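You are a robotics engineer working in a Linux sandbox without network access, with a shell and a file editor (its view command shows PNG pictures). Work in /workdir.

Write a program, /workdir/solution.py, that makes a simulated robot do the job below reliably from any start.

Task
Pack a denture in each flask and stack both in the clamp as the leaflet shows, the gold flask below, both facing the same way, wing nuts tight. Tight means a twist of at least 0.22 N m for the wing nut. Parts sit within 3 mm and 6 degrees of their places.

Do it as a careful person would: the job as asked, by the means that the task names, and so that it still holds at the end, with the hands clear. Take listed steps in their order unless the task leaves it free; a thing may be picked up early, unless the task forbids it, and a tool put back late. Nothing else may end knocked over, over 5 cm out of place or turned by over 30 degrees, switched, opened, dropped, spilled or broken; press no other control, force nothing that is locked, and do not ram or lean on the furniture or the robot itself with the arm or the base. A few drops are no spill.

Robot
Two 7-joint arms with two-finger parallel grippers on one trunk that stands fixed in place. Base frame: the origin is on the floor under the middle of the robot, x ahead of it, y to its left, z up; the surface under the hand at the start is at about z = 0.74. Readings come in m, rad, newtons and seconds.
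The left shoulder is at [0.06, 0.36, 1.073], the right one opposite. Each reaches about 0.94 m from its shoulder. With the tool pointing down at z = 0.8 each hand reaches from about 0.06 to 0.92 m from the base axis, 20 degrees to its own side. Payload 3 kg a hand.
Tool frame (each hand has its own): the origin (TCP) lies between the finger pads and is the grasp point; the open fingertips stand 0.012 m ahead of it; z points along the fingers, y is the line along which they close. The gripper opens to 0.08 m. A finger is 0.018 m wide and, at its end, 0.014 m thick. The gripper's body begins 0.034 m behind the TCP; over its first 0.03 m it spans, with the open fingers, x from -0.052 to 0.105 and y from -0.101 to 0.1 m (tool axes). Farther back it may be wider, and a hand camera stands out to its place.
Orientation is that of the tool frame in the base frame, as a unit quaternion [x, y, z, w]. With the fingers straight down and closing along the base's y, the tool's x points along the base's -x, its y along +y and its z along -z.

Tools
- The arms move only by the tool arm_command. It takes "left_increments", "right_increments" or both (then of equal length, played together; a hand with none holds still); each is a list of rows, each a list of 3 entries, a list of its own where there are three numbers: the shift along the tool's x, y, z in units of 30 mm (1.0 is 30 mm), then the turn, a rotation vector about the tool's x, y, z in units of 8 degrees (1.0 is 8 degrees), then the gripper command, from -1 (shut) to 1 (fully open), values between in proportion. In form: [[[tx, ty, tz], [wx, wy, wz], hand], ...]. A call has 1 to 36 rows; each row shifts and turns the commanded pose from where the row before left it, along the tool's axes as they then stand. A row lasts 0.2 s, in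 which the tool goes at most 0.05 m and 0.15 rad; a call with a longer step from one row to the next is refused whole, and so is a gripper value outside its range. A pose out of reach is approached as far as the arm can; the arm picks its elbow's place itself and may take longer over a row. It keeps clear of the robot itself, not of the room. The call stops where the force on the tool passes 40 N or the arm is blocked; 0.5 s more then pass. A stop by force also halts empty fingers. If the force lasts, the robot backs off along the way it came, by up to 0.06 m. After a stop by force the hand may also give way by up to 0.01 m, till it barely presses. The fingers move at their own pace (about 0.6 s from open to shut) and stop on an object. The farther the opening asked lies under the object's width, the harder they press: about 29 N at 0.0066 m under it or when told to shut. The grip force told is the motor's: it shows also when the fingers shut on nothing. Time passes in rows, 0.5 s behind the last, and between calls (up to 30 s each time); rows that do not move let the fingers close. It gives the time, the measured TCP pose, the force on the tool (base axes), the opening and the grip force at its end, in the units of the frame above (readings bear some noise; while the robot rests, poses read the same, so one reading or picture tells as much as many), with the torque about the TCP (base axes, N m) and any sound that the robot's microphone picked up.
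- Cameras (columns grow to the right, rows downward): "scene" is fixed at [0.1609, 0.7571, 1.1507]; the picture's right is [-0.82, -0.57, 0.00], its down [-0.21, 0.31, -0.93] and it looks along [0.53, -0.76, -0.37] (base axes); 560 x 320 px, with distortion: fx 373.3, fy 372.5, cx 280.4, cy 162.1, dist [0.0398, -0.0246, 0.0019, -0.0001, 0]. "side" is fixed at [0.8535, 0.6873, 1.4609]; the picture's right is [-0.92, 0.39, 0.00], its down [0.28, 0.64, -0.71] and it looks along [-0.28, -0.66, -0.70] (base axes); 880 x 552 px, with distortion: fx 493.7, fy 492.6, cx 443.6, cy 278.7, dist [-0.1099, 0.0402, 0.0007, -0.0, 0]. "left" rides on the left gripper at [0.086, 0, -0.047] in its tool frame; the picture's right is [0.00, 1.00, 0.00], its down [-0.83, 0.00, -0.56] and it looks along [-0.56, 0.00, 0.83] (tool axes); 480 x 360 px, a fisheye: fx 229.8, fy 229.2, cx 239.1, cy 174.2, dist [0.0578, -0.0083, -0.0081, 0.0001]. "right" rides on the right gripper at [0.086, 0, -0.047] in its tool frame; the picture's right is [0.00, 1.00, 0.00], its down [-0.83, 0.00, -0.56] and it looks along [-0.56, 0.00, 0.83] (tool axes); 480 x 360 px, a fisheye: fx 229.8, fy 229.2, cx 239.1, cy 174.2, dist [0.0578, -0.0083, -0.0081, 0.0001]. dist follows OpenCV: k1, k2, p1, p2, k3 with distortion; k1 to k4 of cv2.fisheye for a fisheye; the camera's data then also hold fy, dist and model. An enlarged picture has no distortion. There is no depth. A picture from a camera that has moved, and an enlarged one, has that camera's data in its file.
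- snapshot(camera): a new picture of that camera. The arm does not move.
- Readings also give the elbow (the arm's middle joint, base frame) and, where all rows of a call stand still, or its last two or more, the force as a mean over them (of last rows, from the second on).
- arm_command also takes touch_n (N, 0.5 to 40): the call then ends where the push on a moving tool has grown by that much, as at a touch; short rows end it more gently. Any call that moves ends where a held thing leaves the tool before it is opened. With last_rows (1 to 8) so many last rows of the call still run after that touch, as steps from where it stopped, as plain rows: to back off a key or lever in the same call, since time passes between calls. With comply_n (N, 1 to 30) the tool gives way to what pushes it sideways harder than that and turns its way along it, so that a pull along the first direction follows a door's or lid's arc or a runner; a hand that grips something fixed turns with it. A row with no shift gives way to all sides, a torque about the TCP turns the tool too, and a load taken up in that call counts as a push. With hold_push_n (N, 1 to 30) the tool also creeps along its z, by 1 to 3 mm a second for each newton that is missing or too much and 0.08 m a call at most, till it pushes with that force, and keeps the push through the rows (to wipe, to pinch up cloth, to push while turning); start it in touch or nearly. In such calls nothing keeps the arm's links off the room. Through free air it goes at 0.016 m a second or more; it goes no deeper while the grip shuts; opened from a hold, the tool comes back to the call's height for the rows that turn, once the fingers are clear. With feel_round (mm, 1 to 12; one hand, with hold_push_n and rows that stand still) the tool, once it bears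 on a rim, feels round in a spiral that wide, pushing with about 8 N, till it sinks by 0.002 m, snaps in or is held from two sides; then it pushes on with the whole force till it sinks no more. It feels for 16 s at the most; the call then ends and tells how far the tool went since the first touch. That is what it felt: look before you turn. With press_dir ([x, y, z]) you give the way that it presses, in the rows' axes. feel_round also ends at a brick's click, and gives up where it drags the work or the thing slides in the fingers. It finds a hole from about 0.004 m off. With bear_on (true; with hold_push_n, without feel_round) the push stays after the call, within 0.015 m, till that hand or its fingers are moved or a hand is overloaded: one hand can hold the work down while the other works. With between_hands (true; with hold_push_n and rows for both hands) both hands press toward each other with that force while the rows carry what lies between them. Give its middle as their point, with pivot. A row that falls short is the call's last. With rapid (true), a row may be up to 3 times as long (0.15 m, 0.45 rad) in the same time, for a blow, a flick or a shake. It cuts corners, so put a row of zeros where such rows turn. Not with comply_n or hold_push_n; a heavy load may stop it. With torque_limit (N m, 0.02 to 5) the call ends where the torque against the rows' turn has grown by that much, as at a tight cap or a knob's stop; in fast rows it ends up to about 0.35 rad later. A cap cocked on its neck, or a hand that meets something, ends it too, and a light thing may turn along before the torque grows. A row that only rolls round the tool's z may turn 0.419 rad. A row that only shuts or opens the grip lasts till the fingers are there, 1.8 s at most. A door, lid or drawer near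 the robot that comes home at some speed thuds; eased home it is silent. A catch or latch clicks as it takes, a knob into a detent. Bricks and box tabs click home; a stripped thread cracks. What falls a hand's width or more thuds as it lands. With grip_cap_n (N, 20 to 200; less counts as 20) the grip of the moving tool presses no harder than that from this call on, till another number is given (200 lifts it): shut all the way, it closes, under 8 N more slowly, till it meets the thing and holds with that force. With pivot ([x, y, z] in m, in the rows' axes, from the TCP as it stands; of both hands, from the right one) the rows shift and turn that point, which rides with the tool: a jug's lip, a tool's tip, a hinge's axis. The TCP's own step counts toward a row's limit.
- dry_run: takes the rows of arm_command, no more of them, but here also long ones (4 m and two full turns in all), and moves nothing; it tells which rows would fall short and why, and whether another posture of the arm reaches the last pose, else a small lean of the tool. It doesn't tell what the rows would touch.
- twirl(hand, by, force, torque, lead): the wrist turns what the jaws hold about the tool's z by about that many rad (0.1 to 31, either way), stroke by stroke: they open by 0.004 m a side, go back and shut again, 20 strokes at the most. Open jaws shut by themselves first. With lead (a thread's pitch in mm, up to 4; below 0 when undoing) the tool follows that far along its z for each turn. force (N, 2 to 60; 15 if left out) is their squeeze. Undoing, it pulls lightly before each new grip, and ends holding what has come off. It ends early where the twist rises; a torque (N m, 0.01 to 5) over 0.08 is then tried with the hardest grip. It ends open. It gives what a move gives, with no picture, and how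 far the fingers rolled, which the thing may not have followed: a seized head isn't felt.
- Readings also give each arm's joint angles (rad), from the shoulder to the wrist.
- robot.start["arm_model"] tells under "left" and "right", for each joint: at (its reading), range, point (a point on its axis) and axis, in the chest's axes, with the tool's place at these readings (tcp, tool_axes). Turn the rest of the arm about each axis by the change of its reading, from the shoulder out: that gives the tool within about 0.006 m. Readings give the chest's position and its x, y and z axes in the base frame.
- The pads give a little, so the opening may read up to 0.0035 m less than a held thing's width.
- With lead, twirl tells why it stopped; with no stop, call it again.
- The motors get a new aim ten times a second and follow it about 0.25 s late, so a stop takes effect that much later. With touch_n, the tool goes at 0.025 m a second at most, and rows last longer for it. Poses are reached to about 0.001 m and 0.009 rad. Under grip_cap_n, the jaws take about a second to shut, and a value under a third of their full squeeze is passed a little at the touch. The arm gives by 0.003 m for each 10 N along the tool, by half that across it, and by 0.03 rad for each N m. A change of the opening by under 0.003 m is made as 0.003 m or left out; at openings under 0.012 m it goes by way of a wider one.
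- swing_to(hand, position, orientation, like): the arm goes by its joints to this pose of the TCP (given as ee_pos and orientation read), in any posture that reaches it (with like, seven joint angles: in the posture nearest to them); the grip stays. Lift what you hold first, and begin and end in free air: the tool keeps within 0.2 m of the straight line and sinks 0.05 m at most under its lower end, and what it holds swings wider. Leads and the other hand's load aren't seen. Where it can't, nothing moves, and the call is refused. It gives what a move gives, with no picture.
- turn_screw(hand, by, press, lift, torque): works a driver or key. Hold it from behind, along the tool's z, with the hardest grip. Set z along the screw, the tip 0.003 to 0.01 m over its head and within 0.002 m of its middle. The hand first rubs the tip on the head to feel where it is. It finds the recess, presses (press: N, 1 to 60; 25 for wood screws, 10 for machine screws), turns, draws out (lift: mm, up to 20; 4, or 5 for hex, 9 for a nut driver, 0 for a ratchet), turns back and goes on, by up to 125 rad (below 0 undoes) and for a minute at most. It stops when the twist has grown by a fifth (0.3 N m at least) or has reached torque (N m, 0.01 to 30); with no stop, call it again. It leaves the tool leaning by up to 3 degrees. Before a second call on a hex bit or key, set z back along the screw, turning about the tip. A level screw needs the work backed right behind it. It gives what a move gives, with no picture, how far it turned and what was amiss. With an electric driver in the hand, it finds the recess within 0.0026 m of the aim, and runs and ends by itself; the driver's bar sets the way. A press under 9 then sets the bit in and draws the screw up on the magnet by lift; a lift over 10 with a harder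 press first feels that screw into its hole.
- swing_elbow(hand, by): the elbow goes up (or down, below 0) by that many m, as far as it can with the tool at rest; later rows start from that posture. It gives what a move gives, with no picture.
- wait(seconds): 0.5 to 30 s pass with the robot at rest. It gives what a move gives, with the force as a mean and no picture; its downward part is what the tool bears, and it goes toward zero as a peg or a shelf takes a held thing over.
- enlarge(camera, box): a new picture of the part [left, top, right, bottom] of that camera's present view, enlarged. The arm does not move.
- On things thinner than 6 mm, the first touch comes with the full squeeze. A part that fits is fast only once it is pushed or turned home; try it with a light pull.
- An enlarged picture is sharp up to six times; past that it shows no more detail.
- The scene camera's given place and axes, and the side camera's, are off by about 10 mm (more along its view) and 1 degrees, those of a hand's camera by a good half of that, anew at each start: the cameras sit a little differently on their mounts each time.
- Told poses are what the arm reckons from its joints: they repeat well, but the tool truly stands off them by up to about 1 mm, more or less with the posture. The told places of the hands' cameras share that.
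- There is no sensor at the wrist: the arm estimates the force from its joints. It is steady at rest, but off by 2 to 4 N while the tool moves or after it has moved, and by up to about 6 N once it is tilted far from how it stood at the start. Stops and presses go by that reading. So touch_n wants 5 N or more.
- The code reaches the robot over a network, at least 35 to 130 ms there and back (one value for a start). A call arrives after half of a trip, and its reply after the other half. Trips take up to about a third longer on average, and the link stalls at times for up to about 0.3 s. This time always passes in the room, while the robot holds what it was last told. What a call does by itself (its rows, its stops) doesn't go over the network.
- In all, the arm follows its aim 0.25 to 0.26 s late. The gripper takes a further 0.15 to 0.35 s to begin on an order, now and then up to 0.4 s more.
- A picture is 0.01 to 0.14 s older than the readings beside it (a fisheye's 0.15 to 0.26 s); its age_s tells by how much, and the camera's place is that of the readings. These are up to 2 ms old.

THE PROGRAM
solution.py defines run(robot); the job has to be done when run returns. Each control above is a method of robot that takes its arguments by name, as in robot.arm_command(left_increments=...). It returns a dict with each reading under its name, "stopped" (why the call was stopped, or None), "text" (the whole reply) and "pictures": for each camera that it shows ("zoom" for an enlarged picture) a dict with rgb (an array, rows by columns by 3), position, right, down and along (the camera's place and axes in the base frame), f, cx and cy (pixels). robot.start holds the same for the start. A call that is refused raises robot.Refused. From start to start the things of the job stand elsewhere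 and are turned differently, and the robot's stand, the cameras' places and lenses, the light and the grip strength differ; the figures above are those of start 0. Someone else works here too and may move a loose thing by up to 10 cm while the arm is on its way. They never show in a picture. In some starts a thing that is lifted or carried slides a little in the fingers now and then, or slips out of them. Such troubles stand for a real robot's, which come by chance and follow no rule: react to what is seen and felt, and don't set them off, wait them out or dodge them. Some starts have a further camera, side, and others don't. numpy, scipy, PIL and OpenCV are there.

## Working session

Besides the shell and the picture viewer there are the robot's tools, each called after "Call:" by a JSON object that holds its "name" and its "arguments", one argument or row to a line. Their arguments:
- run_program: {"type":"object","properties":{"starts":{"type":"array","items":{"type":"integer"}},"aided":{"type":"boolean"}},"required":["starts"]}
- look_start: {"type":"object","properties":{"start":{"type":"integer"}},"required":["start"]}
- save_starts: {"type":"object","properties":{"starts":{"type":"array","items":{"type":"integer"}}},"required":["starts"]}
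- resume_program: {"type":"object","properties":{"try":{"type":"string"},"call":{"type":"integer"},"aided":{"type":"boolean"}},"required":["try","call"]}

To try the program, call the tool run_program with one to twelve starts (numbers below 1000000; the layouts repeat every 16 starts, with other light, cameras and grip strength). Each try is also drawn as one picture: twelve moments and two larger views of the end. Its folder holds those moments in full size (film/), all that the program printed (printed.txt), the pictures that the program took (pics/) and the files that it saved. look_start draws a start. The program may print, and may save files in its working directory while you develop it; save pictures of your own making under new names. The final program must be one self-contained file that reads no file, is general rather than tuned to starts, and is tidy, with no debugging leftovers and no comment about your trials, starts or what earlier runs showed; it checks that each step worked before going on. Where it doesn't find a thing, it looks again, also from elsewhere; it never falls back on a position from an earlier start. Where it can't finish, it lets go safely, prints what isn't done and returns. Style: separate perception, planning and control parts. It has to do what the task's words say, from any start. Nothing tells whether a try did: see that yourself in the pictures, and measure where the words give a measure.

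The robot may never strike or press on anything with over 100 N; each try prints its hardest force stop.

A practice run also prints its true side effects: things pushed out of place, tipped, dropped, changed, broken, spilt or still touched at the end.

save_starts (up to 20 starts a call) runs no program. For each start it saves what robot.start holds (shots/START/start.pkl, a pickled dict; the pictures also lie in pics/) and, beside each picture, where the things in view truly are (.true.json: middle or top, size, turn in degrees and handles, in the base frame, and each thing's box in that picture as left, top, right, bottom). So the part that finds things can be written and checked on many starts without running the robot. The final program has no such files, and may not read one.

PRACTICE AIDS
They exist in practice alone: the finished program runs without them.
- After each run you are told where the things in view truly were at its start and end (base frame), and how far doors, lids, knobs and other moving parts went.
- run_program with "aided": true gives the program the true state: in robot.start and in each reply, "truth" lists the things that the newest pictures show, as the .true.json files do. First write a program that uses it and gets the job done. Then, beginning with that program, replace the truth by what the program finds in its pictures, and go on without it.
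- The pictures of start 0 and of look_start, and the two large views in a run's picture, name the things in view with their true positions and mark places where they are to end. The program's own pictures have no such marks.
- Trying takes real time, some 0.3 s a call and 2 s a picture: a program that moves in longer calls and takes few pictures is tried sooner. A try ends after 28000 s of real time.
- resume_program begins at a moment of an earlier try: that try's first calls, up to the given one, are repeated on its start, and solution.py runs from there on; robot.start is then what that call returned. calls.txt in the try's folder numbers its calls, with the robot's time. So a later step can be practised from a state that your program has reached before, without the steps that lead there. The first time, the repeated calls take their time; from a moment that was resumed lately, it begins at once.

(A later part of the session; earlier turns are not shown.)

```bash
cd /workdir && wc -l src/* && cat src/00_head.py src/30_plan.py
```

```text
   98 src/00_head.py
   88 src/10_mesh.py
  114 src/15_shapes.py
  264 src/20_vision.py
   22 src/22_camera.py
  219 src/24_survey.py
   31 src/26_stereo.py
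   91 src/28_scene.py
  447 src/30_plan.py
  222 src/40_arm.py
  397 src/50_job.py
 1993 total
"""Pack two denture flasks, stack them in the clamp and tighten the wing nuts.

Sections: geometry, shapes, perception, planning, control, and the job itself.
Poses are 4 x 4 matrices in metres; shapes are drawn in millimetres.
"""

import itertools
from collections import Counter
from contextlib import suppress
from dataclasses import dataclass, replace
from functools import cache, cached_property

import cv2
import numpy as np
from scipy.ndimage import map_coordinates
from scipy.optimize import least_squares
from scipy.spatial import cKDTree
from scipy.spatial.transform import Rotation

MM = 0.001
DEG = np.pi / 180
TABLE_Z = 0.74
SIDES = ("left", "right")


# =============================================================================
# Geometry
# =============================================================================

def shift(x=0.0, y=0.0, z=0.0):
    pose = np.eye(4)
    pose[:3, 3] = x, y, z
    return pose


def turn(x=0.0, y=0.0, z=0.0):
    """The pose that turns by the rotation vector (x, y, z)."""
    pose = np.eye(4)
    pose[:3, :3] = cv2.Rodrigues(np.array([x, y, z], float))[0]
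    return pose


def pose_of(rotation, position):
    pose = shift(*position)
    pose[:3, :3] = rotation
    return pose


def inverse(pose):
    return pose_of(pose[:3, :3].T, -pose[:3, :3].T @ pose[:3, 3])


def apply(pose, points):
    return np.asarray(points) @ pose[:3, :3].T + pose[:3, 3]


def unit(vectors):
    return vectors / (np.linalg.norm(vectors, axis=-1, keepdims=True) + 1e-15)


def wrap(angle, period=2 * np.pi):
    return (angle + period / 2) % period - period / 2


def yaw_of(pose):
    return np.arctan2(pose[1, 0] - pose[0, 1], pose[0, 0] + pose[1, 1])


def tilt_of(pose):
    return np.arccos(np.clip(pose[2, 2], -1, 1))


def turn_between(first, second):
    """The rotation vector, in outer axes, that takes one pose to another."""
    return Rotation.from_matrix(second[:3, :3] @ first[:3, :3].T).as_rotvec()


def distance(first, second):
    return np.linalg.norm(first[:3, 3] - second[:3, 3])


def nudged(pose, move=(0, 0, 0), spin=(0, 0, 0)):
    """A pose moved, and turned about its own origin, both in outer axes."""
    return pose_of(turn(*spin)[:3, :3] @ pose[:3, :3], pose[:3, 3] + move)


def raised(pose, height):
    return nudged(pose, (0, 0, height))


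def at_least(pose, z):
    return raised(pose, max(z - pose[2, 3], 0))


def levelled(pose, z):
    return shift(*pose[:2, 3], z) @ turn(z=yaw_of(pose))


# =============================================================================
# Planning
# =============================================================================

DOWN = turn(y=np.pi)                    # the tool pointing down, its camera toward the robot
OUTWARD = {"left": 1, "right": -1}
UPPER_ARM, UPPER_CRANK = 0.3266, 14.63 * DEG
FOREARM, FOREARM_CRANK = 0.3928, 12.13 * DEG
WRIST_RISE, WRIST_OFFSET = 0.207, 0.088
ROLL_MIDDLE, ROLL_SPAN = -0.785, 2.7    # of the last joint, a margin left
PAD_TIP, PAD_HALF_WIDTH = 12 * MM, 9 * MM
THREAD_LEAD = 1.25 * MM / (2 * np.pi)
POST_TOP = TABLE_Z + POST_HEIGHT * MM
HAND_BOXES = MM * np.array([
    [(-23, -101, -100), (23, 101, -34)],    # palm
    [(-32, -40, -104), (32, 40, -64)],      # flange
    [(-53, -16, -88), (0, 16, -46)],        # block opposite the camera
    [(20, -5, -105), (90, 5, -55)],         # camera stalk
    [(73, -12, -76), (106, 12, -34)],       # camera
    [(-26, -88, -140), (26, 88, -100)]])    # guiding grip


def finger_boxes(gap):
    one = MM * np.array([[(-9, 0, -6.5), (9, 14.5, 11)], [(-10, 8, -15), (10, 21, -6.5)],
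                         [(-10.5, 11, -36), (10.5, 25.5, -15)]]) + (0, gap / 2, 0)
    return np.concatenate([one, np.sort(one * (1, -1, 1), axis=1)])


def box_corners(boxes):
    return np.array([corner for box in boxes for corner in itertools.product(*box.T)])


def box_clearance(boxes, points):
    """The least distance of points (one in each column) from any of the boxes."""
    return (abs(points - boxes.mean(1)[..., None]) - np.ptp(boxes, axis=1)[..., None] / 2).max(1).min(initial=1.0)


def cylinder_clearance(middle, axis, radius, half_length, points):
    points = points - middle[:, None]
    along = axis @ points
    return np.maximum(np.sqrt(abs((points ** 2).sum(0) - along ** 2)) - radius, abs(along) - half_length).min(initial=1.0)


HAND_CORNERS = box_corners(HAND_BOXES)


def shoulder_of(side):
    return np.array([0.06, 0.36 * OUTWARD[side], 1.073])


class Posture:
    """How an arm, elbow upright, stands for a pose of its tool."""

    def __init__(self, side, tool):
        mirror, axis = OUTWARD[side], tool[:3, 2]
        flange = tool[:3, 3] - WRIST_RISE * axis - shoulder_of(side)

        def solve(roll):
            """For angles of the last joint: how far the wrist's hinge is off square to the forearm, and the rest."""
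            link = -np.outer(np.cos(roll), tool[:3, 0]) - np.outer(mirror * np.sin(roll), tool[:3, 1])
            hinge = np.outer(np.cos(roll), tool[:3, 1]) - np.outer(mirror * np.sin(roll), tool[:3, 0])
            x, y, z = (flange - WRIST_OFFSET * link).T
            bearing, rise, stretch = np.arctan2(y, x), np.arctan2(z, np.hypot(x, y)), np.sqrt(x * x + y * y + z * z)
            upper, lower = (np.arccos(np.clip((near ** 2 + stretch ** 2 - far ** 2) / (2 * near * stretch), -1, 1))
                            for near, far in ((UPPER_ARM, FOREARM), (FOREARM, UPPER_ARM)))
            lift, pitch = np.pi / 2 - rise - upper - UPPER_CRANK, rise - lower - FOREARM_CRANK
            forearm = np.stack([np.cos(bearing) * np.cos(pitch), np.sin(bearing) * np.cos(pitch), np.sin(pitch)], 1)
            twist = np.arctan2(hinge[:, 2] / np.cos(pitch), hinge[:, 1] * np.cos(bearing) - hinge[:, 0] * np.sin(bearing))
            joints = np.stack([-mirror * bearing, lift, 0 * roll, np.pi / 2 - lift - pitch, -mirror * twist,
                               np.arctan2((forearm * link).sum(1), forearm @ axis), roll], 1)
            return (forearm * hinge).sum(1), joints, stretch, link, hinge, forearm

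        rolls, step = np.linspace(ROLL_MIDDLE - np.pi, ROLL_MIDDLE + np.pi, 49, retstep=True)
        miss = solve(rolls)[0]
        roots = np.flatnonzero(miss[:-1] * miss[1:] <= 0)
        _, joints, stretch, *axes = solve(rolls[roots] - step * miss[roots] / np.diff(miss)[roots])
        roll = abs(joints[:, 6] - ROLL_MIDDLE)
        across = max(-mirror * tool[1, 3], 0)
        allowed = ((stretch > 0.22) & (stretch < 0.708) & (roll < ROLL_SPAN) & (joints[:, 5] > -0.4)
                   & (abs(joints[:, 4]) < 1.9) & (across < 0.14))
        strain = ((np.maximum(stretch - 0.66, 0) / 0.04) ** 2 + (np.maximum(roll - 2.0, 0) / 0.45) ** 2
                  + (np.maximum(abs(joints[:, 4]) - 0.8, 0) / 0.6) ** 2 + 3 * across)
        best = np.argmin(strain - 1000 * allowed)
        self.reachable, self.stretch, self.strain, self.joints = allowed[best], stretch[best], strain[best], joints[best]
        self.link, hinge, self.forearm = (vectors[best] @ tool[:3, :3] for vectors in axes)
        self.hinge = mirror * hinge

    def clearance(self, points):
        """The least distance of points, given in the tool frame, from the wrist and the forearm."""
        axis = np.array([0, 0, 1.0])
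        flange = -WRIST_RISE * axis
        wrist = flange - WRIST_OFFSET * self.link
        solids = [(flange, axis, 0.045, 0.11), ((flange + wrist) / 2, axis, 0.048, 0.05),
                  (wrist + 0.035 * self.hinge, self.hinge, 0.049, 0.092),
                  (wrist - 0.1 * self.forearm + 0.085 * self.hinge, self.forearm, 0.046, 0.1),
                  (wrist - 0.2 * self.forearm, self.forearm, 0.06, 0.1)]
        return min(cylinder_clearance(*solid, points) for solid in solids) if points.size else 1.0


class Surroundings:
    """The obstacles that matter to a hand at work near a point."""

    def __init__(self, obstacles, point, margin=2.5 * MM):
        apart, height = np.linalg.norm(obstacles[:, :2] - point[:2], axis=1), obstacles[:, 2] - TABLE_Z
        self.close = obstacles[apart < 0.11]
        self.near = obstacles[(apart < 0.2) & (height > 0.008)]
        self.tall = obstacles[(apart < 0.5) & (height > 0.07)]
        self.margin, self.costs = margin, {}

    def cost(self, side, tool, gap):
        """How awkward a pose of the tool is; infinite if it is out of reach or the arm would touch something."""
        key = side, gap, *np.round(tool.ravel(), 4)
        if key not in self.costs:
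            self.costs[key] = self.assess(side, tool, finger_boxes(gap))
        return self.costs[key]

    def assess(self, side, tool, fingers):
        def local(points, above=0.0):
            return np.ascontiguousarray(apply(inverse(tool), points[points[:, 2] > above]).T)

        _, rightmost, hand_z = apply(tool, HAND_CORNERS).min(0)
        finger_z = tool[2, 3] + (fingers * tool[2, :3]).min(1).sum(1).min()
        if min(finger_z + 2.5 * MM, hand_z) < TABLE_Z + self.margin or rightmost < BENCH[0, 1] - 0.01:
            return np.inf
        finger_room = box_clearance(fingers, local(self.close, finger_z - 0.5 * MM))
        posture = finger_room > self.margin - 2.2 * MM and Posture(side, tool)
        if not (posture and posture.reachable):
            return np.inf
        room = min(hand_z - TABLE_Z + 3 * MM, box_clearance(HAND_BOXES, local(self.near, hand_z - 0.014)),
                   posture.clearance(local(self.tall)))
        above = room > self.margin and Posture(side, at_least(tool, POST_TOP + 0.08))
        if not above or above.stretch > 0.712:
            return np.inf
        return (posture.strain + min(6 * (above.joints[6] - posture.joints[6]) ** 2, 6) + 4 * max(-tool[2, 0], 0)
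                + 4 * max(1 - finger_room / 0.005, 0) ** 2 + 6 * max(1 - room / 0.014, 0) ** 2 + 12 * max(1 - room / 0.006, 0))


@dataclass(frozen=True)
class Grip:
    """A way to pinch a part, in its frame, in millimetres and degrees."""
    at: tuple               # the middle between the two contacts
    direction: float        # along which the fingers close
    width: float
    height: float           # how far the pinched faces reach above the contacts
    depth: float            # how far the fingertips may reach below them
    cost: float = 0.0


def wall_grips(z, height, depth, narrow):
    """Pinches of a flask's wall; its narrow facets cost extra."""
    facets = [(0, 38.6, 90, 0), (0, -38.6, 90, narrow)]
    for side in (-1, 1):
        facets += [(side * 18.8, -35.3, side * -68.7, 2 * narrow), (side * 32.4, -25.8, side * -40.6, 2 * narrow),
                   (side * 42.6, 10, 0, narrow)]
    return [Grip((x, y, z), direction, 7, height, depth, cost) for x, y, direction, cost in facets]


def ridge_grips(z, depth, extra):
    return [Grip((0, 1, z), 90, 45.5 + extra, 2.5, depth), Grip((0, 8, z), 0, 51 + extra, 2.5, depth, 0.3)] + [
        Grip((side * -3.9, 3.2, z), side * -50.7, 53.5 + extra, 2.5, depth, 0.2) for side in (-1, 1)]


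def round_grips(z, width, height, depth, cost=0.0):
    return [Grip((0, 0, z), direction, width, height, depth, cost) for direction in range(0, 180, 15)]


GRIPS = {
    BOTTOM: wall_grips(23, 3, 8.5, 0.5),
    TOP: wall_grips(32.5, 1, 3.7, 2.5),
    LID: [Grip((0, 0, 15.5), 90, 14.8, 1.5, 3), Grip((0, 0, 15.5), 0, 32.8, 1.5, 3, 0.5)],
    MOULD: ridge_grips(23.5, 3.4, 0),
    DENTURE: ridge_grips(5.5, 3.8, 5.4),
    DISC: round_grips(9, 12, 2, 4.2),
    BAR: [Grip((x, 0, 6), 90, 40, 2, 4.5, abs(x) / 7) for x in range(-60, 61, 15)],
    SPRING: round_grips(15, 18, 4, 12),
    WASHER: round_grips(3.5, 24, 3, 2.8),
    BOARD: [replace(grip, at=(side * x, y, 14)) for grip in round_grips(14, 6.2, 2, 3.4)
            for x, y in ((42, -20), (66, 20)) for side in (-1, 1)],
    NUT: [Grip((0, 0, 5), 90, 17, 4, 4.2), Grip((0, 0, 16.5), 0, 36.2, 2, 12, 1.0)],
}


@dataclass
class Pinch:
    """How a part is taken: where the tool stands, and how the part then sits in the tool frame."""
    side: str
    grip: Grip
    tool: np.ndarray
    held: np.ndarray
    opening: float
    cost: float


def release_opening(grip):
    return max(grip.width + 6, 14) * MM


def distrust(thing, tool):
    """What it costs to reach for a thing much as in a try that failed."""
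    return sum(15 * max(1 - np.linalg.norm(turn_between(tool, failed)) / (30 * DEG), 0)
               for failed in thing.failures if distance(tool, failed) < 0.025)


def pinches(thing, grip, attitudes, offsets):
    """Ways to realise a grip. An attitude is a lean about the pads' axis and two skews of that axis, in degrees."""
    at = np.array(grip.at) * MM
    ground = thing.pose if thing.kind.small else shift(z=TABLE_Z)       # a large part has floors of its own
    depths = (1, 4, 9) if tilt_of(ground) > 8 * DEG else (grip.depth, 0.6 * grip.depth)
    depths = {min(depth * MM, apply(ground, at)[2] - TABLE_Z - 0.6 * MM) for depth in depths}
    for flip, (lean, spin, skew) in itertools.product((-90, 90), attitudes):
        square = shift(*at) @ turn(z=(grip.direction + flip) * DEG) @ DOWN
        on_thing = square @ turn(skew * DEG, 0, spin * DEG) @ turn(y=lean * DEG)
        tool = thing.pose @ on_thing
        rise_x, rise_y, rise_z = (ground @ on_thing)[2, :3]
        if max(rise_z, tool[2, 2]) > -np.cos(61 * DEG) or abs(rise_y) > 0.6:
            continue
        sides = [side for side in SIDES if Posture(side, tool).reachable]
        awkward = (grip.cost + min((lean / 25) ** 2, 5) + (abs(spin) + abs(skew)) / 4 + 3 * (1 + rise_z) + 8 * abs(rise_y)
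                   + distrust(thing, tool))
        for depth, aside in itertools.product(depths, np.array(offsets) * MM):
            room = depth - (PAD_HALF_WIDTH - aside) * abs(rise_x) - (grip.width / 2 + 17) * MM * abs(rise_y)
            cover = min(room / -rise_z + 1.5 * MM * abs(rise_x), 12 * MM)
            hold = cover + (grip.height - grip.width / 2 * np.sin(abs(skew) * DEG)) * MM
            if hold > 1.5 * MM:
                reach = shift(aside * np.copysign(1, rise_x), 0, cover - PAD_TIP)
                for side, (slack, extra) in itertools.product(sides, ((10, 0.0), (5, 2.5))):
                    yield Pinch(side, grip, tool @ reach, inverse(square @ turn(y=lean * DEG) @ reach),
                                max(grip.width + slack, 14) * MM, awkward + abs(aside) * 100 + 12 * MM / hold + extra)


def plan_pinch(thing, obstacles, onward, square=False):
    """The easiest way to take a thing, counting what onward(pinch, limit) asks for letting it go."""
    if not thing.kind.period and tilt_of(thing.pose) > 4 * DEG:
        thing.pose = thing.pose @ turn(z=np.arctan2(thing.pose[2, 1], thing.pose[2, 0]))
    skews = list(itertools.product((0, 7), range(-21, 22, 7))) if thing.kind.small else [(0, 0)]
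    plain = [(lean, 0, 0) for lean in (0, -10, 10, -22, 22, -35, 35)], (0, 3.5)
    fine = [(lean, *skew) for lean in range(-180, 180, 5) for skew in skews], (0, -3.5, 3.5, -6.5, 6.5)
    origin = Surroundings(obstacles, thing.middle)
    best, best_cost = None, np.inf
    for search in [([(0, 0, 0)], (0,))] if square else (plain, fine):
        choices = [pinch for grip in GRIPS[thing.kind][:1 if square else None] for pinch in pinches(thing, grip, *search)]
        for pinch in sorted(choices, key=lambda pinch: pinch.cost):
            if pinch.cost > best_cost - 0.3:
                break
            cost = pinch.cost + origin.cost(pinch.side, pinch.tool, pinch.opening)
            if cost < best_cost:
                cost += onward(pinch, best_cost - cost)
            if cost < best_cost:
                best, best_cost = replace(pinch, cost=cost), cost
        if best_cost < 10:
            break
    return best


class Places:
    """Poses in which a part may be let go, as (pose, cost) pairs."""

    def __init__(self, poses, obstacles, margin=2.5 * MM):
        self.poses = poses
        self.around = cache(lambda x, y: Surroundings(obstacles, (x, y), margin))

    def best(self, side, grip, held, limit=np.inf):
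        """The cost and pose that suit a part held so; no pose if none costs less than the limit."""
        chosen = None
        for pose, cost in self.poses:
            if cost < limit:
                cost += self.around(*pose[:2, 3].round(2)).cost(side, pose @ inverse(held), release_opening(grip))
            if cost < limit:
                limit, chosen = cost, pose
        return (np.inf if chosen is None else limit), chosen

    def cost(self, pinch, limit):
        return self.best(pinch.side, pinch.grip, pinch.held, limit)[0]


def twins(kind, pose):
    """The poses in which a part may be let go for a seat, with costs. Some fall shut from a slant, as on a hinge."""
    edge, height = {DISC: (20, 0), LID: (42, 6.8)}.get(kind, (0, 0))
    targets = []
    for slant in (0, -7, 7, -11, 11, -15, 15) if edge else (0,):
        hinge = shift(0, -np.sign(slant) * edge * MM, height * MM)
        targets += [(pose @ hinge @ turn(x=slant * DEG) @ inverse(hinge) @ turn(z=yaw), abs(slant) / 4 + slant / 30)
                    for yaw in np.arange(0, 2 * np.pi - 1e-6, kind.period or 15 * DEG)]
    return targets


def free_spots(side, obstacles, radius, count=5):
    """Bare places on the table that an arm reaches with ease, the best first."""
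    spots = grid_moves((0.16, 0.2), 0.02, np.eye(3)[:2]) + (0.55, 0.14 * OUTWARD[side], TABLE_Z)
    room = cKDTree(obstacles[:, :2]).query(spots[:, :2])[0] - radius
    headroom = cKDTree(obstacles[obstacles[:, 2] > TABLE_Z + 0.05, :2]).query(spots[:, :2])[0]
    merit = np.minimum(room, 0.04) + 0.5 * np.minimum(headroom, 0.14) - 0.15 * np.maximum(abs(spots[:, 1]), 0.08)
    usable = room > min(0.008, room.max() - MM)
    chosen = []
    for spot in spots[usable][np.argsort(-merit[usable])]:
        if len(chosen) < count and all(np.linalg.norm(spot - other) > 0.11 for other in chosen):
            chosen.append(spot)
    return chosen


def landings(kind, grip, held):
    """Poses over the origin in which a part held so can be let go on a table, with costs; the uprightest first."""
    hand = np.vstack([HAND_CORNERS, box_corners(finger_boxes(release_opening(grip)))])
    options = []
    for lean in np.arange(-60, 61, 2.5):
        tool = DOWN @ turn(y=lean * DEG)
        pose = tool @ held
        foot, lowest = apply(pose, kind.mesh.corners)[:, 2].min(), apply(tool, hand)[:, 2].min() - 0.1 * MM
        options.append((shift(*-apply(pose, kind.mesh.middle)[:2], -min(foot, lowest)) @ pose,
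                        tilt_of(pose) / DEG / 3 + (lean / 40) ** 2 + 300 * max(foot - lowest, 0)))
    return sorted(options, key=lambda option: option[1])


def resting_places(side, kind, grip, held, obstacles):
    """Where a part held so can be stood on the table."""
    spots = free_spots(side, obstacles, kind.mesh.radius + 0.01)
    return Places([(shift(*spot) @ turn(z=yaw * DEG) @ pose, 3 * cost + 0.4 * rank)
                   for pose, cost in landings(kind, grip, held)[:20]
                   for rank, spot in enumerate(spots) for yaw in range(0, 360, 30)], obstacles, 0)


def plan_detour(thing, obstacles):
    """The easiest way to take a thing and stand it on the table."""
    return plan_pinch(thing, obstacles, lambda pinch, _: landings(thing.kind, pinch.grip, pinch.held)[0][1])


def plan_drag(thing, obstacles, move):
    """The easiest way to take hold of a thing and slide it over the table."""
    there = Surroundings(obstacles, thing.middle + move)
    return plan_pinch(thing, obstacles, lambda pinch, _: sum(
        there.cost(pinch.side, nudged(pinch.tool, share * move), pinch.opening) / 3 for share in (1, 0.66, 0.33)))


def plan_sweep(thing, obstacles, length=0.035):
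    """How shut fingers can push a thing toward the open: the side, and the tool's first and last pose."""
    body = apply(thing.pose, thing.kind.mesh.surface)
    foot, top = body[:, 2].min(), body[:, 2].max()
    before, after = Surroundings(np.vstack([obstacles, body]), thing.middle), Surroundings(obstacles, thing.middle)
    low, tall = (cKDTree(obstacles[obstacles[:, 2] > z, :2]) for z in (foot + 4 * MM, TABLE_Z + 0.06))
    tips = box_corners(finger_boxes(0)[::3])
    leans = [np.eye(4)] + [turn(*rim * lean * DEG) for lean in (15, 30, 45) for rim in circle(1, count=8)]
    options = []
    for way in np.arange(0, 360, 30) * DEG:
        ahead = turn(z=way)[:3, 0]
        track = thing.middle[:2] + np.outer((0, length / 2, length), ahead[:2])
        room, headroom = low.query(track)[0] - thing.kind.mesh.radius, tall.query(track)[0]
        if room[1:].min() < min(room[0], 0) + MM:
            continue
        gain = 200 * min(room[2], 0.02) + 100 * (headroom[2] - headroom[0]) - 2 * ahead[0]
        for z, lean, quarter in itertools.product(np.linspace(foot + 2 * MM, top - 3 * MM, 3), leans, range(4)):
            tool = lean @ turn(z=way + quarter * np.pi / 2) @ DOWN
            corners = apply(tool, tips)
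            back = ((body[body[:, 2] > z - MM] - thing.middle) @ ahead).min() - (corners @ ahead).max() - 4 * MM
            start = shift(*(thing.middle + back * ahead)[:2], z - corners[:, 2].min()) @ tool
            options.append((300 * (z - foot) + 10 * (1 - lean[2, 2]) + distrust(thing, start) - gain, start, ahead))
    best, best_cost = None, np.inf
    for (cost, start, ahead), side in itertools.product(sorted(options, key=lambda option: option[0]), SIDES):
        end = nudged(start, (length + 4 * MM) * ahead)
        for around, tool in ((before, start), (after, end)):
            if cost < best_cost:
                cost += around.cost(side, tool, 0)
        if cost < best_cost:
            best, best_cost = (side, start, end), cost
    return best


def middle_spin(side, point):
    """The spin of a tool at this point that leaves the last joint in the middle of its range."""
    x, y, _ = point - shoulder_of(side)
    return np.arctan2(y, x) + OUTWARD[side] * ROLL_MIDDLE


def lean_and_spin(side, tool):
    """A tool's attitude as a lean from the vertical and a spin that the last joint can follow."""
    axis = np.cross((0, 0, -1), tool[:3, 2])
    lean = unit(axis) * np.arccos(np.clip(-tool[2, 2], -1, 1))
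    middle = middle_spin(side, tool[:3, 3])
    return np.r_[lean[:2], middle + wrap(yaw_of(turn(*-lean) @ tool @ DOWN) - middle)]


class Linkage:
    """An arm's joints, as the robot describes them."""

    def __init__(self, side, start):
        self.side, self.chest = side, shift(*start["chest position"])
        self.model = {name: np.array(values) for name, values in start["arm_model"][side].items()}

    def tool_at(self, joints):
        pose = self.chest
        for point, axis, angle in zip(self.model["point"], self.model["axis"], joints - self.model["at"]):
            pose = pose @ shift(*point) @ turn(*axis * angle) @ shift(*-point)
        return pose @ pose_of(self.model["tool_axes"].T, self.model["tcp"])

    def joints_for(self, tool, bound_for):
        """Joint angles for a pose, such that the arm goes on from there to another with its elbow upright."""
        def miss(joints):
            pose = self.tool_at(joints)
            return np.r_[(pose - tool)[:3, 3], 0.3 * turn_between(tool, pose), 0.005 * (joints - wished)]

        low, high = self.model["range"].T
        wished = np.clip(Posture(self.side, bound_for).joints, low + 0.25, high - 0.25)
        return least_squares(miss, wished, bounds=(low + 0.2, high - 0.2)).x

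    def way(self, start, end):
        """The tool's poses while the joints go straight from one posture to another."""
        return [self.tool_at(joints) for joints in np.linspace(start, end, 14)[1:-1]]


def plan_stroke(side, nut):
    """Where the tool takes a nut on its post, and how far the wrist can then turn it."""
    last = middle_spin(side, nut[:3, 3]) - np.pi / 2
    angle = (yaw_of(nut) - last - 0.7) % np.pi + 0.7
    return shift(*nut[:3, 3]) @ shift(z=PAD_TIP + 2.5 * MM) @ turn(z=last + angle) @ DOWN, angle


def path_between(side, start, end, step, turn_step=0.13):
    """Poses along a straight line, the wrist turning the way that keeps it off its limit."""
    first, last = (np.r_[pose[:3, 3], lean_and_spin(side, pose)] for pose in (start, end))
    if abs(wrap(last[5] - first[5])) < 1.0:
        last[5] = first[5] + wrap(last[5] - first[5])
    count = int(max(distance(start, end) / step, np.linalg.norm(last[3:] - first[3:]) * 1.05 / turn_step)) + 1
    return [shift(*state[:3]) @ turn(*state[3:5]) @ turn(z=state[5]) @ DOWN
            for state in np.linspace(first, last, count + 1)[1:]]


@dataclass
class Step:
    """One picture of the leaflet: a part, and how it sits on the part of an earlier step."""
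    kind: Kind
    colour: str
    support: int            # how many steps back; 0 for the clamp
    rise: float             # above the support's foot, mm
    entry: float = 0.0      # how far above its seat the part first meets the stack, mm
    posts: tuple = ()       # the posts that it slides over


def leaflet_steps():
    steps = []
    for colour, support, rise in (("gold", 0, 14), ("silver", 1, 11.8)):
        steps += [Step(BOTTOM, colour, support, rise, 8), Step(DISC, "gold", 1, 8.8, 5), Step(MOULD, "gold", 2, 13, 20),
                  Step(DENTURE, "red", 1, 19.3, 8), Step(TOP, colour, 4, 27, 23), Step(LID, colour, 1, 29.2, 7)]
    steps.append(Step(BAR, "blue", 1, 11.8, posts=(0, 1)))
    steps += [Step(SPRING, "red", 1 + post, 11.8, posts=(post,)) for post in (0, 1)]
    steps += [Step(WASHER, "silver", 2, 22, posts=(post,)) for post in (0, 1)]
    return steps + [Step(NUT, "gold", 2, 14.4, posts=(post,)) for post in (0, 1)]
```

```bash
cd /workdir && cat src/40_arm.py
```

```text
# =============================================================================
# Control
# =============================================================================

class Mishap(Exception):
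    """Something turned out other than planned; the job looks again and retries."""


@dataclass
class Load:
    """What a hand holds, and its pose in the tool frame."""
    thing: Thing
    grip: Grip
    pose: np.ndarray


class Arm:
    def __init__(self, robot, side):
        self.robot, self.side = robot, side
        self.reply = robot.start
        self.lens = robot.snapshot(camera=side)["pictures"][side]
        self.linkage = Linkage(side, robot.start)
        self.mount = NOMINAL_MOUNT
        self.opening = self.gap
        self.load = None

    def reading(self, name):
        return np.array(self.reply[f"{self.side}_{name}"])

    @property
    def gap(self):
        return float(self.reading("finger_gap"))

    @property
    def joints(self):
        return self.reading("joint angles")

    @property
    def tool(self):
        return pose_of(Rotation.from_quat(self.reading("orientation")).as_matrix(), self.reading("ee_pos"))

    @property
    def pushing(self):
        return np.linalg.norm(self.reading("force")) > 14

    def send(self, steps, **guards):
        """Play steps given in the tool frame. Returns whether a guard or an obstacle ended them early."""
        jaws = float(np.clip(self.opening / 0.04 - 1, -1, 1))
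        rows = [[(step[:3, 3] / 0.03).tolist(), (turn_between(np.eye(4), step) / (8 * DEG)).tolist(), jaws]
                for step in steps]
        for first in range(0, len(rows), 36):
            if self.take_reply(self.robot.arm_command(**{f"{self.side}_increments": rows[first:first + 36]}, **guards)):
                return True
        return False

    def take_reply(self, reply):
        """Note the readings after a motion. Returns why it was stopped, if it was."""
        self.reply = reply
        if self.load:
            thing = self.load.thing
            thing.pose = self.tool @ self.load.pose
            if self.gap < min(0.3 * self.load.grip.width, 2.5) * MM:
                self.load = None
                raise Mishap(f"the {thing.kind.name} slipped out of the fingers")
            if "left the tool" in (reply["stopped"] or ""):
                self.send([np.eye(4)] * 6)
                raise Mishap(f"the {thing.kind.name} slid in the fingers")
        return reply["stopped"]

    def move(self, *waypoints, step=0.045, **guards):
        """Go through the waypoints. Without guards, being stopped is a mishap."""
        poses = [self.tool]
        for waypoint in waypoints:
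            poses += path_between(self.side, poses[-1], waypoint, step)
        stopped = self.send([inverse(here) @ there for here, there in zip(poses, poses[1:])], **guards)
        if stopped and not guards:
            raise Mishap(f"the {self.side} arm was stopped: {self.reply['stopped']}")
        return stopped

    def creep(self, *waypoints):
        """Go slowly where there is little room, and stop at a touch."""
        if self.move(*waypoints, step=0.01, touch_n=14) or self.pushing:
            raise Mishap(f"something is in the way of the {self.side} hand")

    def settle(self, goal, tolerance=0.4 * MM):
        """Go to a pose in free air, correcting what the joints' friction leaves over."""
        for _ in range(4):
            self.move(goal, step=0.025)
            if self.pushing:
                raise Mishap(f"something is in the way of the {self.side} hand")
            if np.linalg.norm((self.tool - goal)[:2, 3]) < tolerance and distance(self.tool, goal) < 1.5 * MM:
                return
        if distance(self.tool, goal) > 3 * MM:
            raise Mishap(f"the {self.side} arm can't reach its goal")

    def clear_height(self, tool):
        """The height at which a tool of this attitude, and its load, pass over the posts."""
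        points = HAND_CORNERS
        if self.load:
            points = np.vstack([points, apply(self.load.pose, self.load.thing.kind.mesh.corners)])
        return max(POST_TOP + 0.025 - (points @ tool[2, :3]).min(), POST_TOP + 0.055)

    def rise_to(self, height):
        if self.tool[2, 3] < height - 0.004:
            self.move(at_least(self.tool, height))

    def swing(self, goal, joints):
        """Go to a pose by the joints, which keeps the elbow upright; by rows along that way if that is refused."""
        try:
            if self.take_reply(self.robot.swing_to(hand=self.side, position=goal[:3, 3].tolist(), like=joints.tolist(),
                                                   orientation=Rotation.from_matrix(goal[:3, :3]).as_quat().tolist())):
                raise Mishap(f"the {self.side} arm was stopped: {self.reply['stopped']}")
        except self.robot.Refused:
            self.move(*(at_least(pose, self.clear_height(pose)) for pose in self.linkage.way(self.joints, joints)), goal)

    def travel(self, goal, bound_for=None):
        """Go up, over everything, and down to the goal, in a posture that suits the pose that is to follow."""
        bound_for = goal if bound_for is None else bound_for
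        height = max(self.clear_height(self.tool), self.clear_height(goal))
        self.rise_to(height)
        joints = self.linkage.joints_for(at_least(goal, height), bound_for)
        if np.linalg.norm((self.tool - goal)[:2, 3]) < 0.11 and abs(joints - self.joints).max() < 0.5:
            self.move(at_least(goal, height), goal, step=0.025)
            return
        sag = max(0, *(self.clear_height(pose) - pose[2, 3] for pose in self.linkage.way(self.joints, joints)))
        self.rise_to(self.tool[2, 3] + sag)
        above = raised(at_least(goal, height), sag)
        self.swing(above, self.linkage.joints_for(above, bound_for))
        if distance(self.tool, goal) > 4 * MM or not self.load and abs(self.gap - self.opening) > 2 * MM:
            self.move(goal, step=0.02)

    def park(self):
        goal = shift(0.38, 0.38 * OUTWARD[self.side], 1.06) @ DOWN
        if distance(self.tool, goal) > 0.04:
            self.travel(goal)

    def open_to(self, opening):
        self.opening, self.load = opening, None
        self.send([np.eye(4)])

    def enlarge(self, middle, half):
        """A picture of a square part of the hand camera's view."""
        height, width = self.lens["rgb"].shape[:2]
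        middle = np.clip(middle, half, (width - half, height - half))
        shot = self.robot.enlarge(camera=self.side, box=[*(middle - half).tolist(), *(middle + half).tolist()])
        shot = shot["pictures"]["zoom"]
        axes = Rotation.from_matrix(np.stack([shot["right"], shot["down"], shot["along"]], 1)).as_matrix()
        tool = pose_of(axes @ NOMINAL_MOUNT[:3, :3].T, self.reading("ee_pos"))
        hand = np.concatenate([PALM.triangles, Mesh(finger_faces(self.gap - 1.5 * MM)).triangles * (1.05, 1.03, 1.1)])
        return Picture(shot["rgb"], shot["f"], (shot["cx"], shot["cy"]), tool @ self.mount, apply(tool, hand))

    def look(self, points, margin):
        """A picture that frames the points with a margin round them."""
        points = (points[:, None] + grid_moves([margin] * 3, margin) * 0.8).reshape(-1, 3)
        local = apply(inverse(self.tool @ self.mount), points)
        angles = np.minimum(np.arctan2(np.hypot(local[:, 0], local[:, 1]), local[:, 2]), 1.2)
        angles *= np.polyval([*self.lens["dist"][::-1], 1], angles ** 2)
        pixels = unit(local[:, :2]) * angles[:, None] * self.lens["f"] + (self.lens["cx"], self.lens["cy"])
        low, high = np.clip([pixels.min(0), pixels.max(0)], (35, 10), (445, 325))
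        half = np.clip((high - low).max() / 2, 40, 130)
        return self.enlarge(np.minimum((low + high) / 2, (445 - half, 325 - half)), half)

    def look_at(self, thing, margin=8 * MM):
        return self.look(apply(thing.pose, thing.kind.mesh.corners), margin)

    def calibrate(self):
        """Find where the hand's camera really sits by looking at the fingers."""
        for lean in (50, 35, 20):
            self.move(shift(0.36, 0.22 * OUTWARD[self.side], 1.06) @ turn(y=lean * DEG) @ DOWN)
            shots = []
            for opening in (0.02, 0.08):
                self.open_to(opening)
                self.open_to(opening)
                for finger in (-1, 1):
                    picture = self.enlarge((self.lens["cx"] + finger * 2350 * (opening / 2 + 0.01), 280), 65)
                    shots.append((Picture(picture.rgb, picture.focal, picture.centre, NOMINAL_MOUNT), self.gap))
            fit = calibrate_mount(shots)
            if fit.score > 0.7:
                self.mount = fit.pose
                return
        raise Mishap(f"the {self.side} camera doesn't show the fingers")

    def survey(self, offset):
        """Triples of pictures that cover this arm's half of the bench."""
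        self.opening = 0.08
        triples = []
        for x, y, lean, row in ((0.42, 0.115, 18, 110), (0.58, 0.115, 14, 110), (0.69, 0.115, 0, 125),
                                (0.72, 0.34, 2, 120), (0.58, 0.34, 14, 110), (0.42, 0.34, 18, 110)):
            triples.append([])
            for back, aside in ((0, 0), (0, 0.04), (0.04, 0)):
                eye = shift(x - back - offset, (y + aside - offset) * OUTWARD[self.side], 1.09)
                self.travel(eye @ turn(y=lean * DEG) @ DOWN @ shift(*-NOMINAL_MOUNT[:3, 3]))
                triples[-1].append(self.enlarge((240, row), 100))
        return triples

    def check_load(self, blockers):
        """Measure how the load sits in the fingers."""
        kind, believed = self.load.thing.kind, self.load.pose
        pinch = apply(believed, np.array(self.load.grip.at) * MM)

        def look(margin):
            picture = self.look_at(self.load.thing, margin)
            return picture.variant(blockers, picture.pose @ inverse(self.mount))

        def search(picture, sags, span, play):
            guesses = [shift(*pinch) @ turn(x * DEG, y * DEG) @ shift(*-pinch) @ believed for x, y in sags]
            return locate(kind.mesh, [picture], guesses, (span, 2 * MM, span),
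                          [span / 8, 0.3 * MM, span / 5, play, play, 2 * DEG], 4, np.array(self.load.grip.at) * MM)

        close = look(7 * MM)
        fits = [search(close, [(0, 0)], 3 * MM, play) for play in (0.02 * DEG, 3 * DEG)]
        if plainest(fits).score < 0.55:
            wide = look(18 * MM)
            fits += [search(wide, [(0, 0)], 12 * MM, 0.5 * DEG),
                     search(wide, itertools.product(range(-21, 22, 7), range(-42, 43, 7)), 12 * MM, 4 * DEG)]
        fit = plainest(fits)
        if fit.score < 0.35:
            raise Mishap(f"the {kind.name} can't be made out in the fingers")
        self.load.pose = nearest_twin(kind, fit.pose, believed)
        self.load.thing.pose = self.tool @ self.load.pose
```

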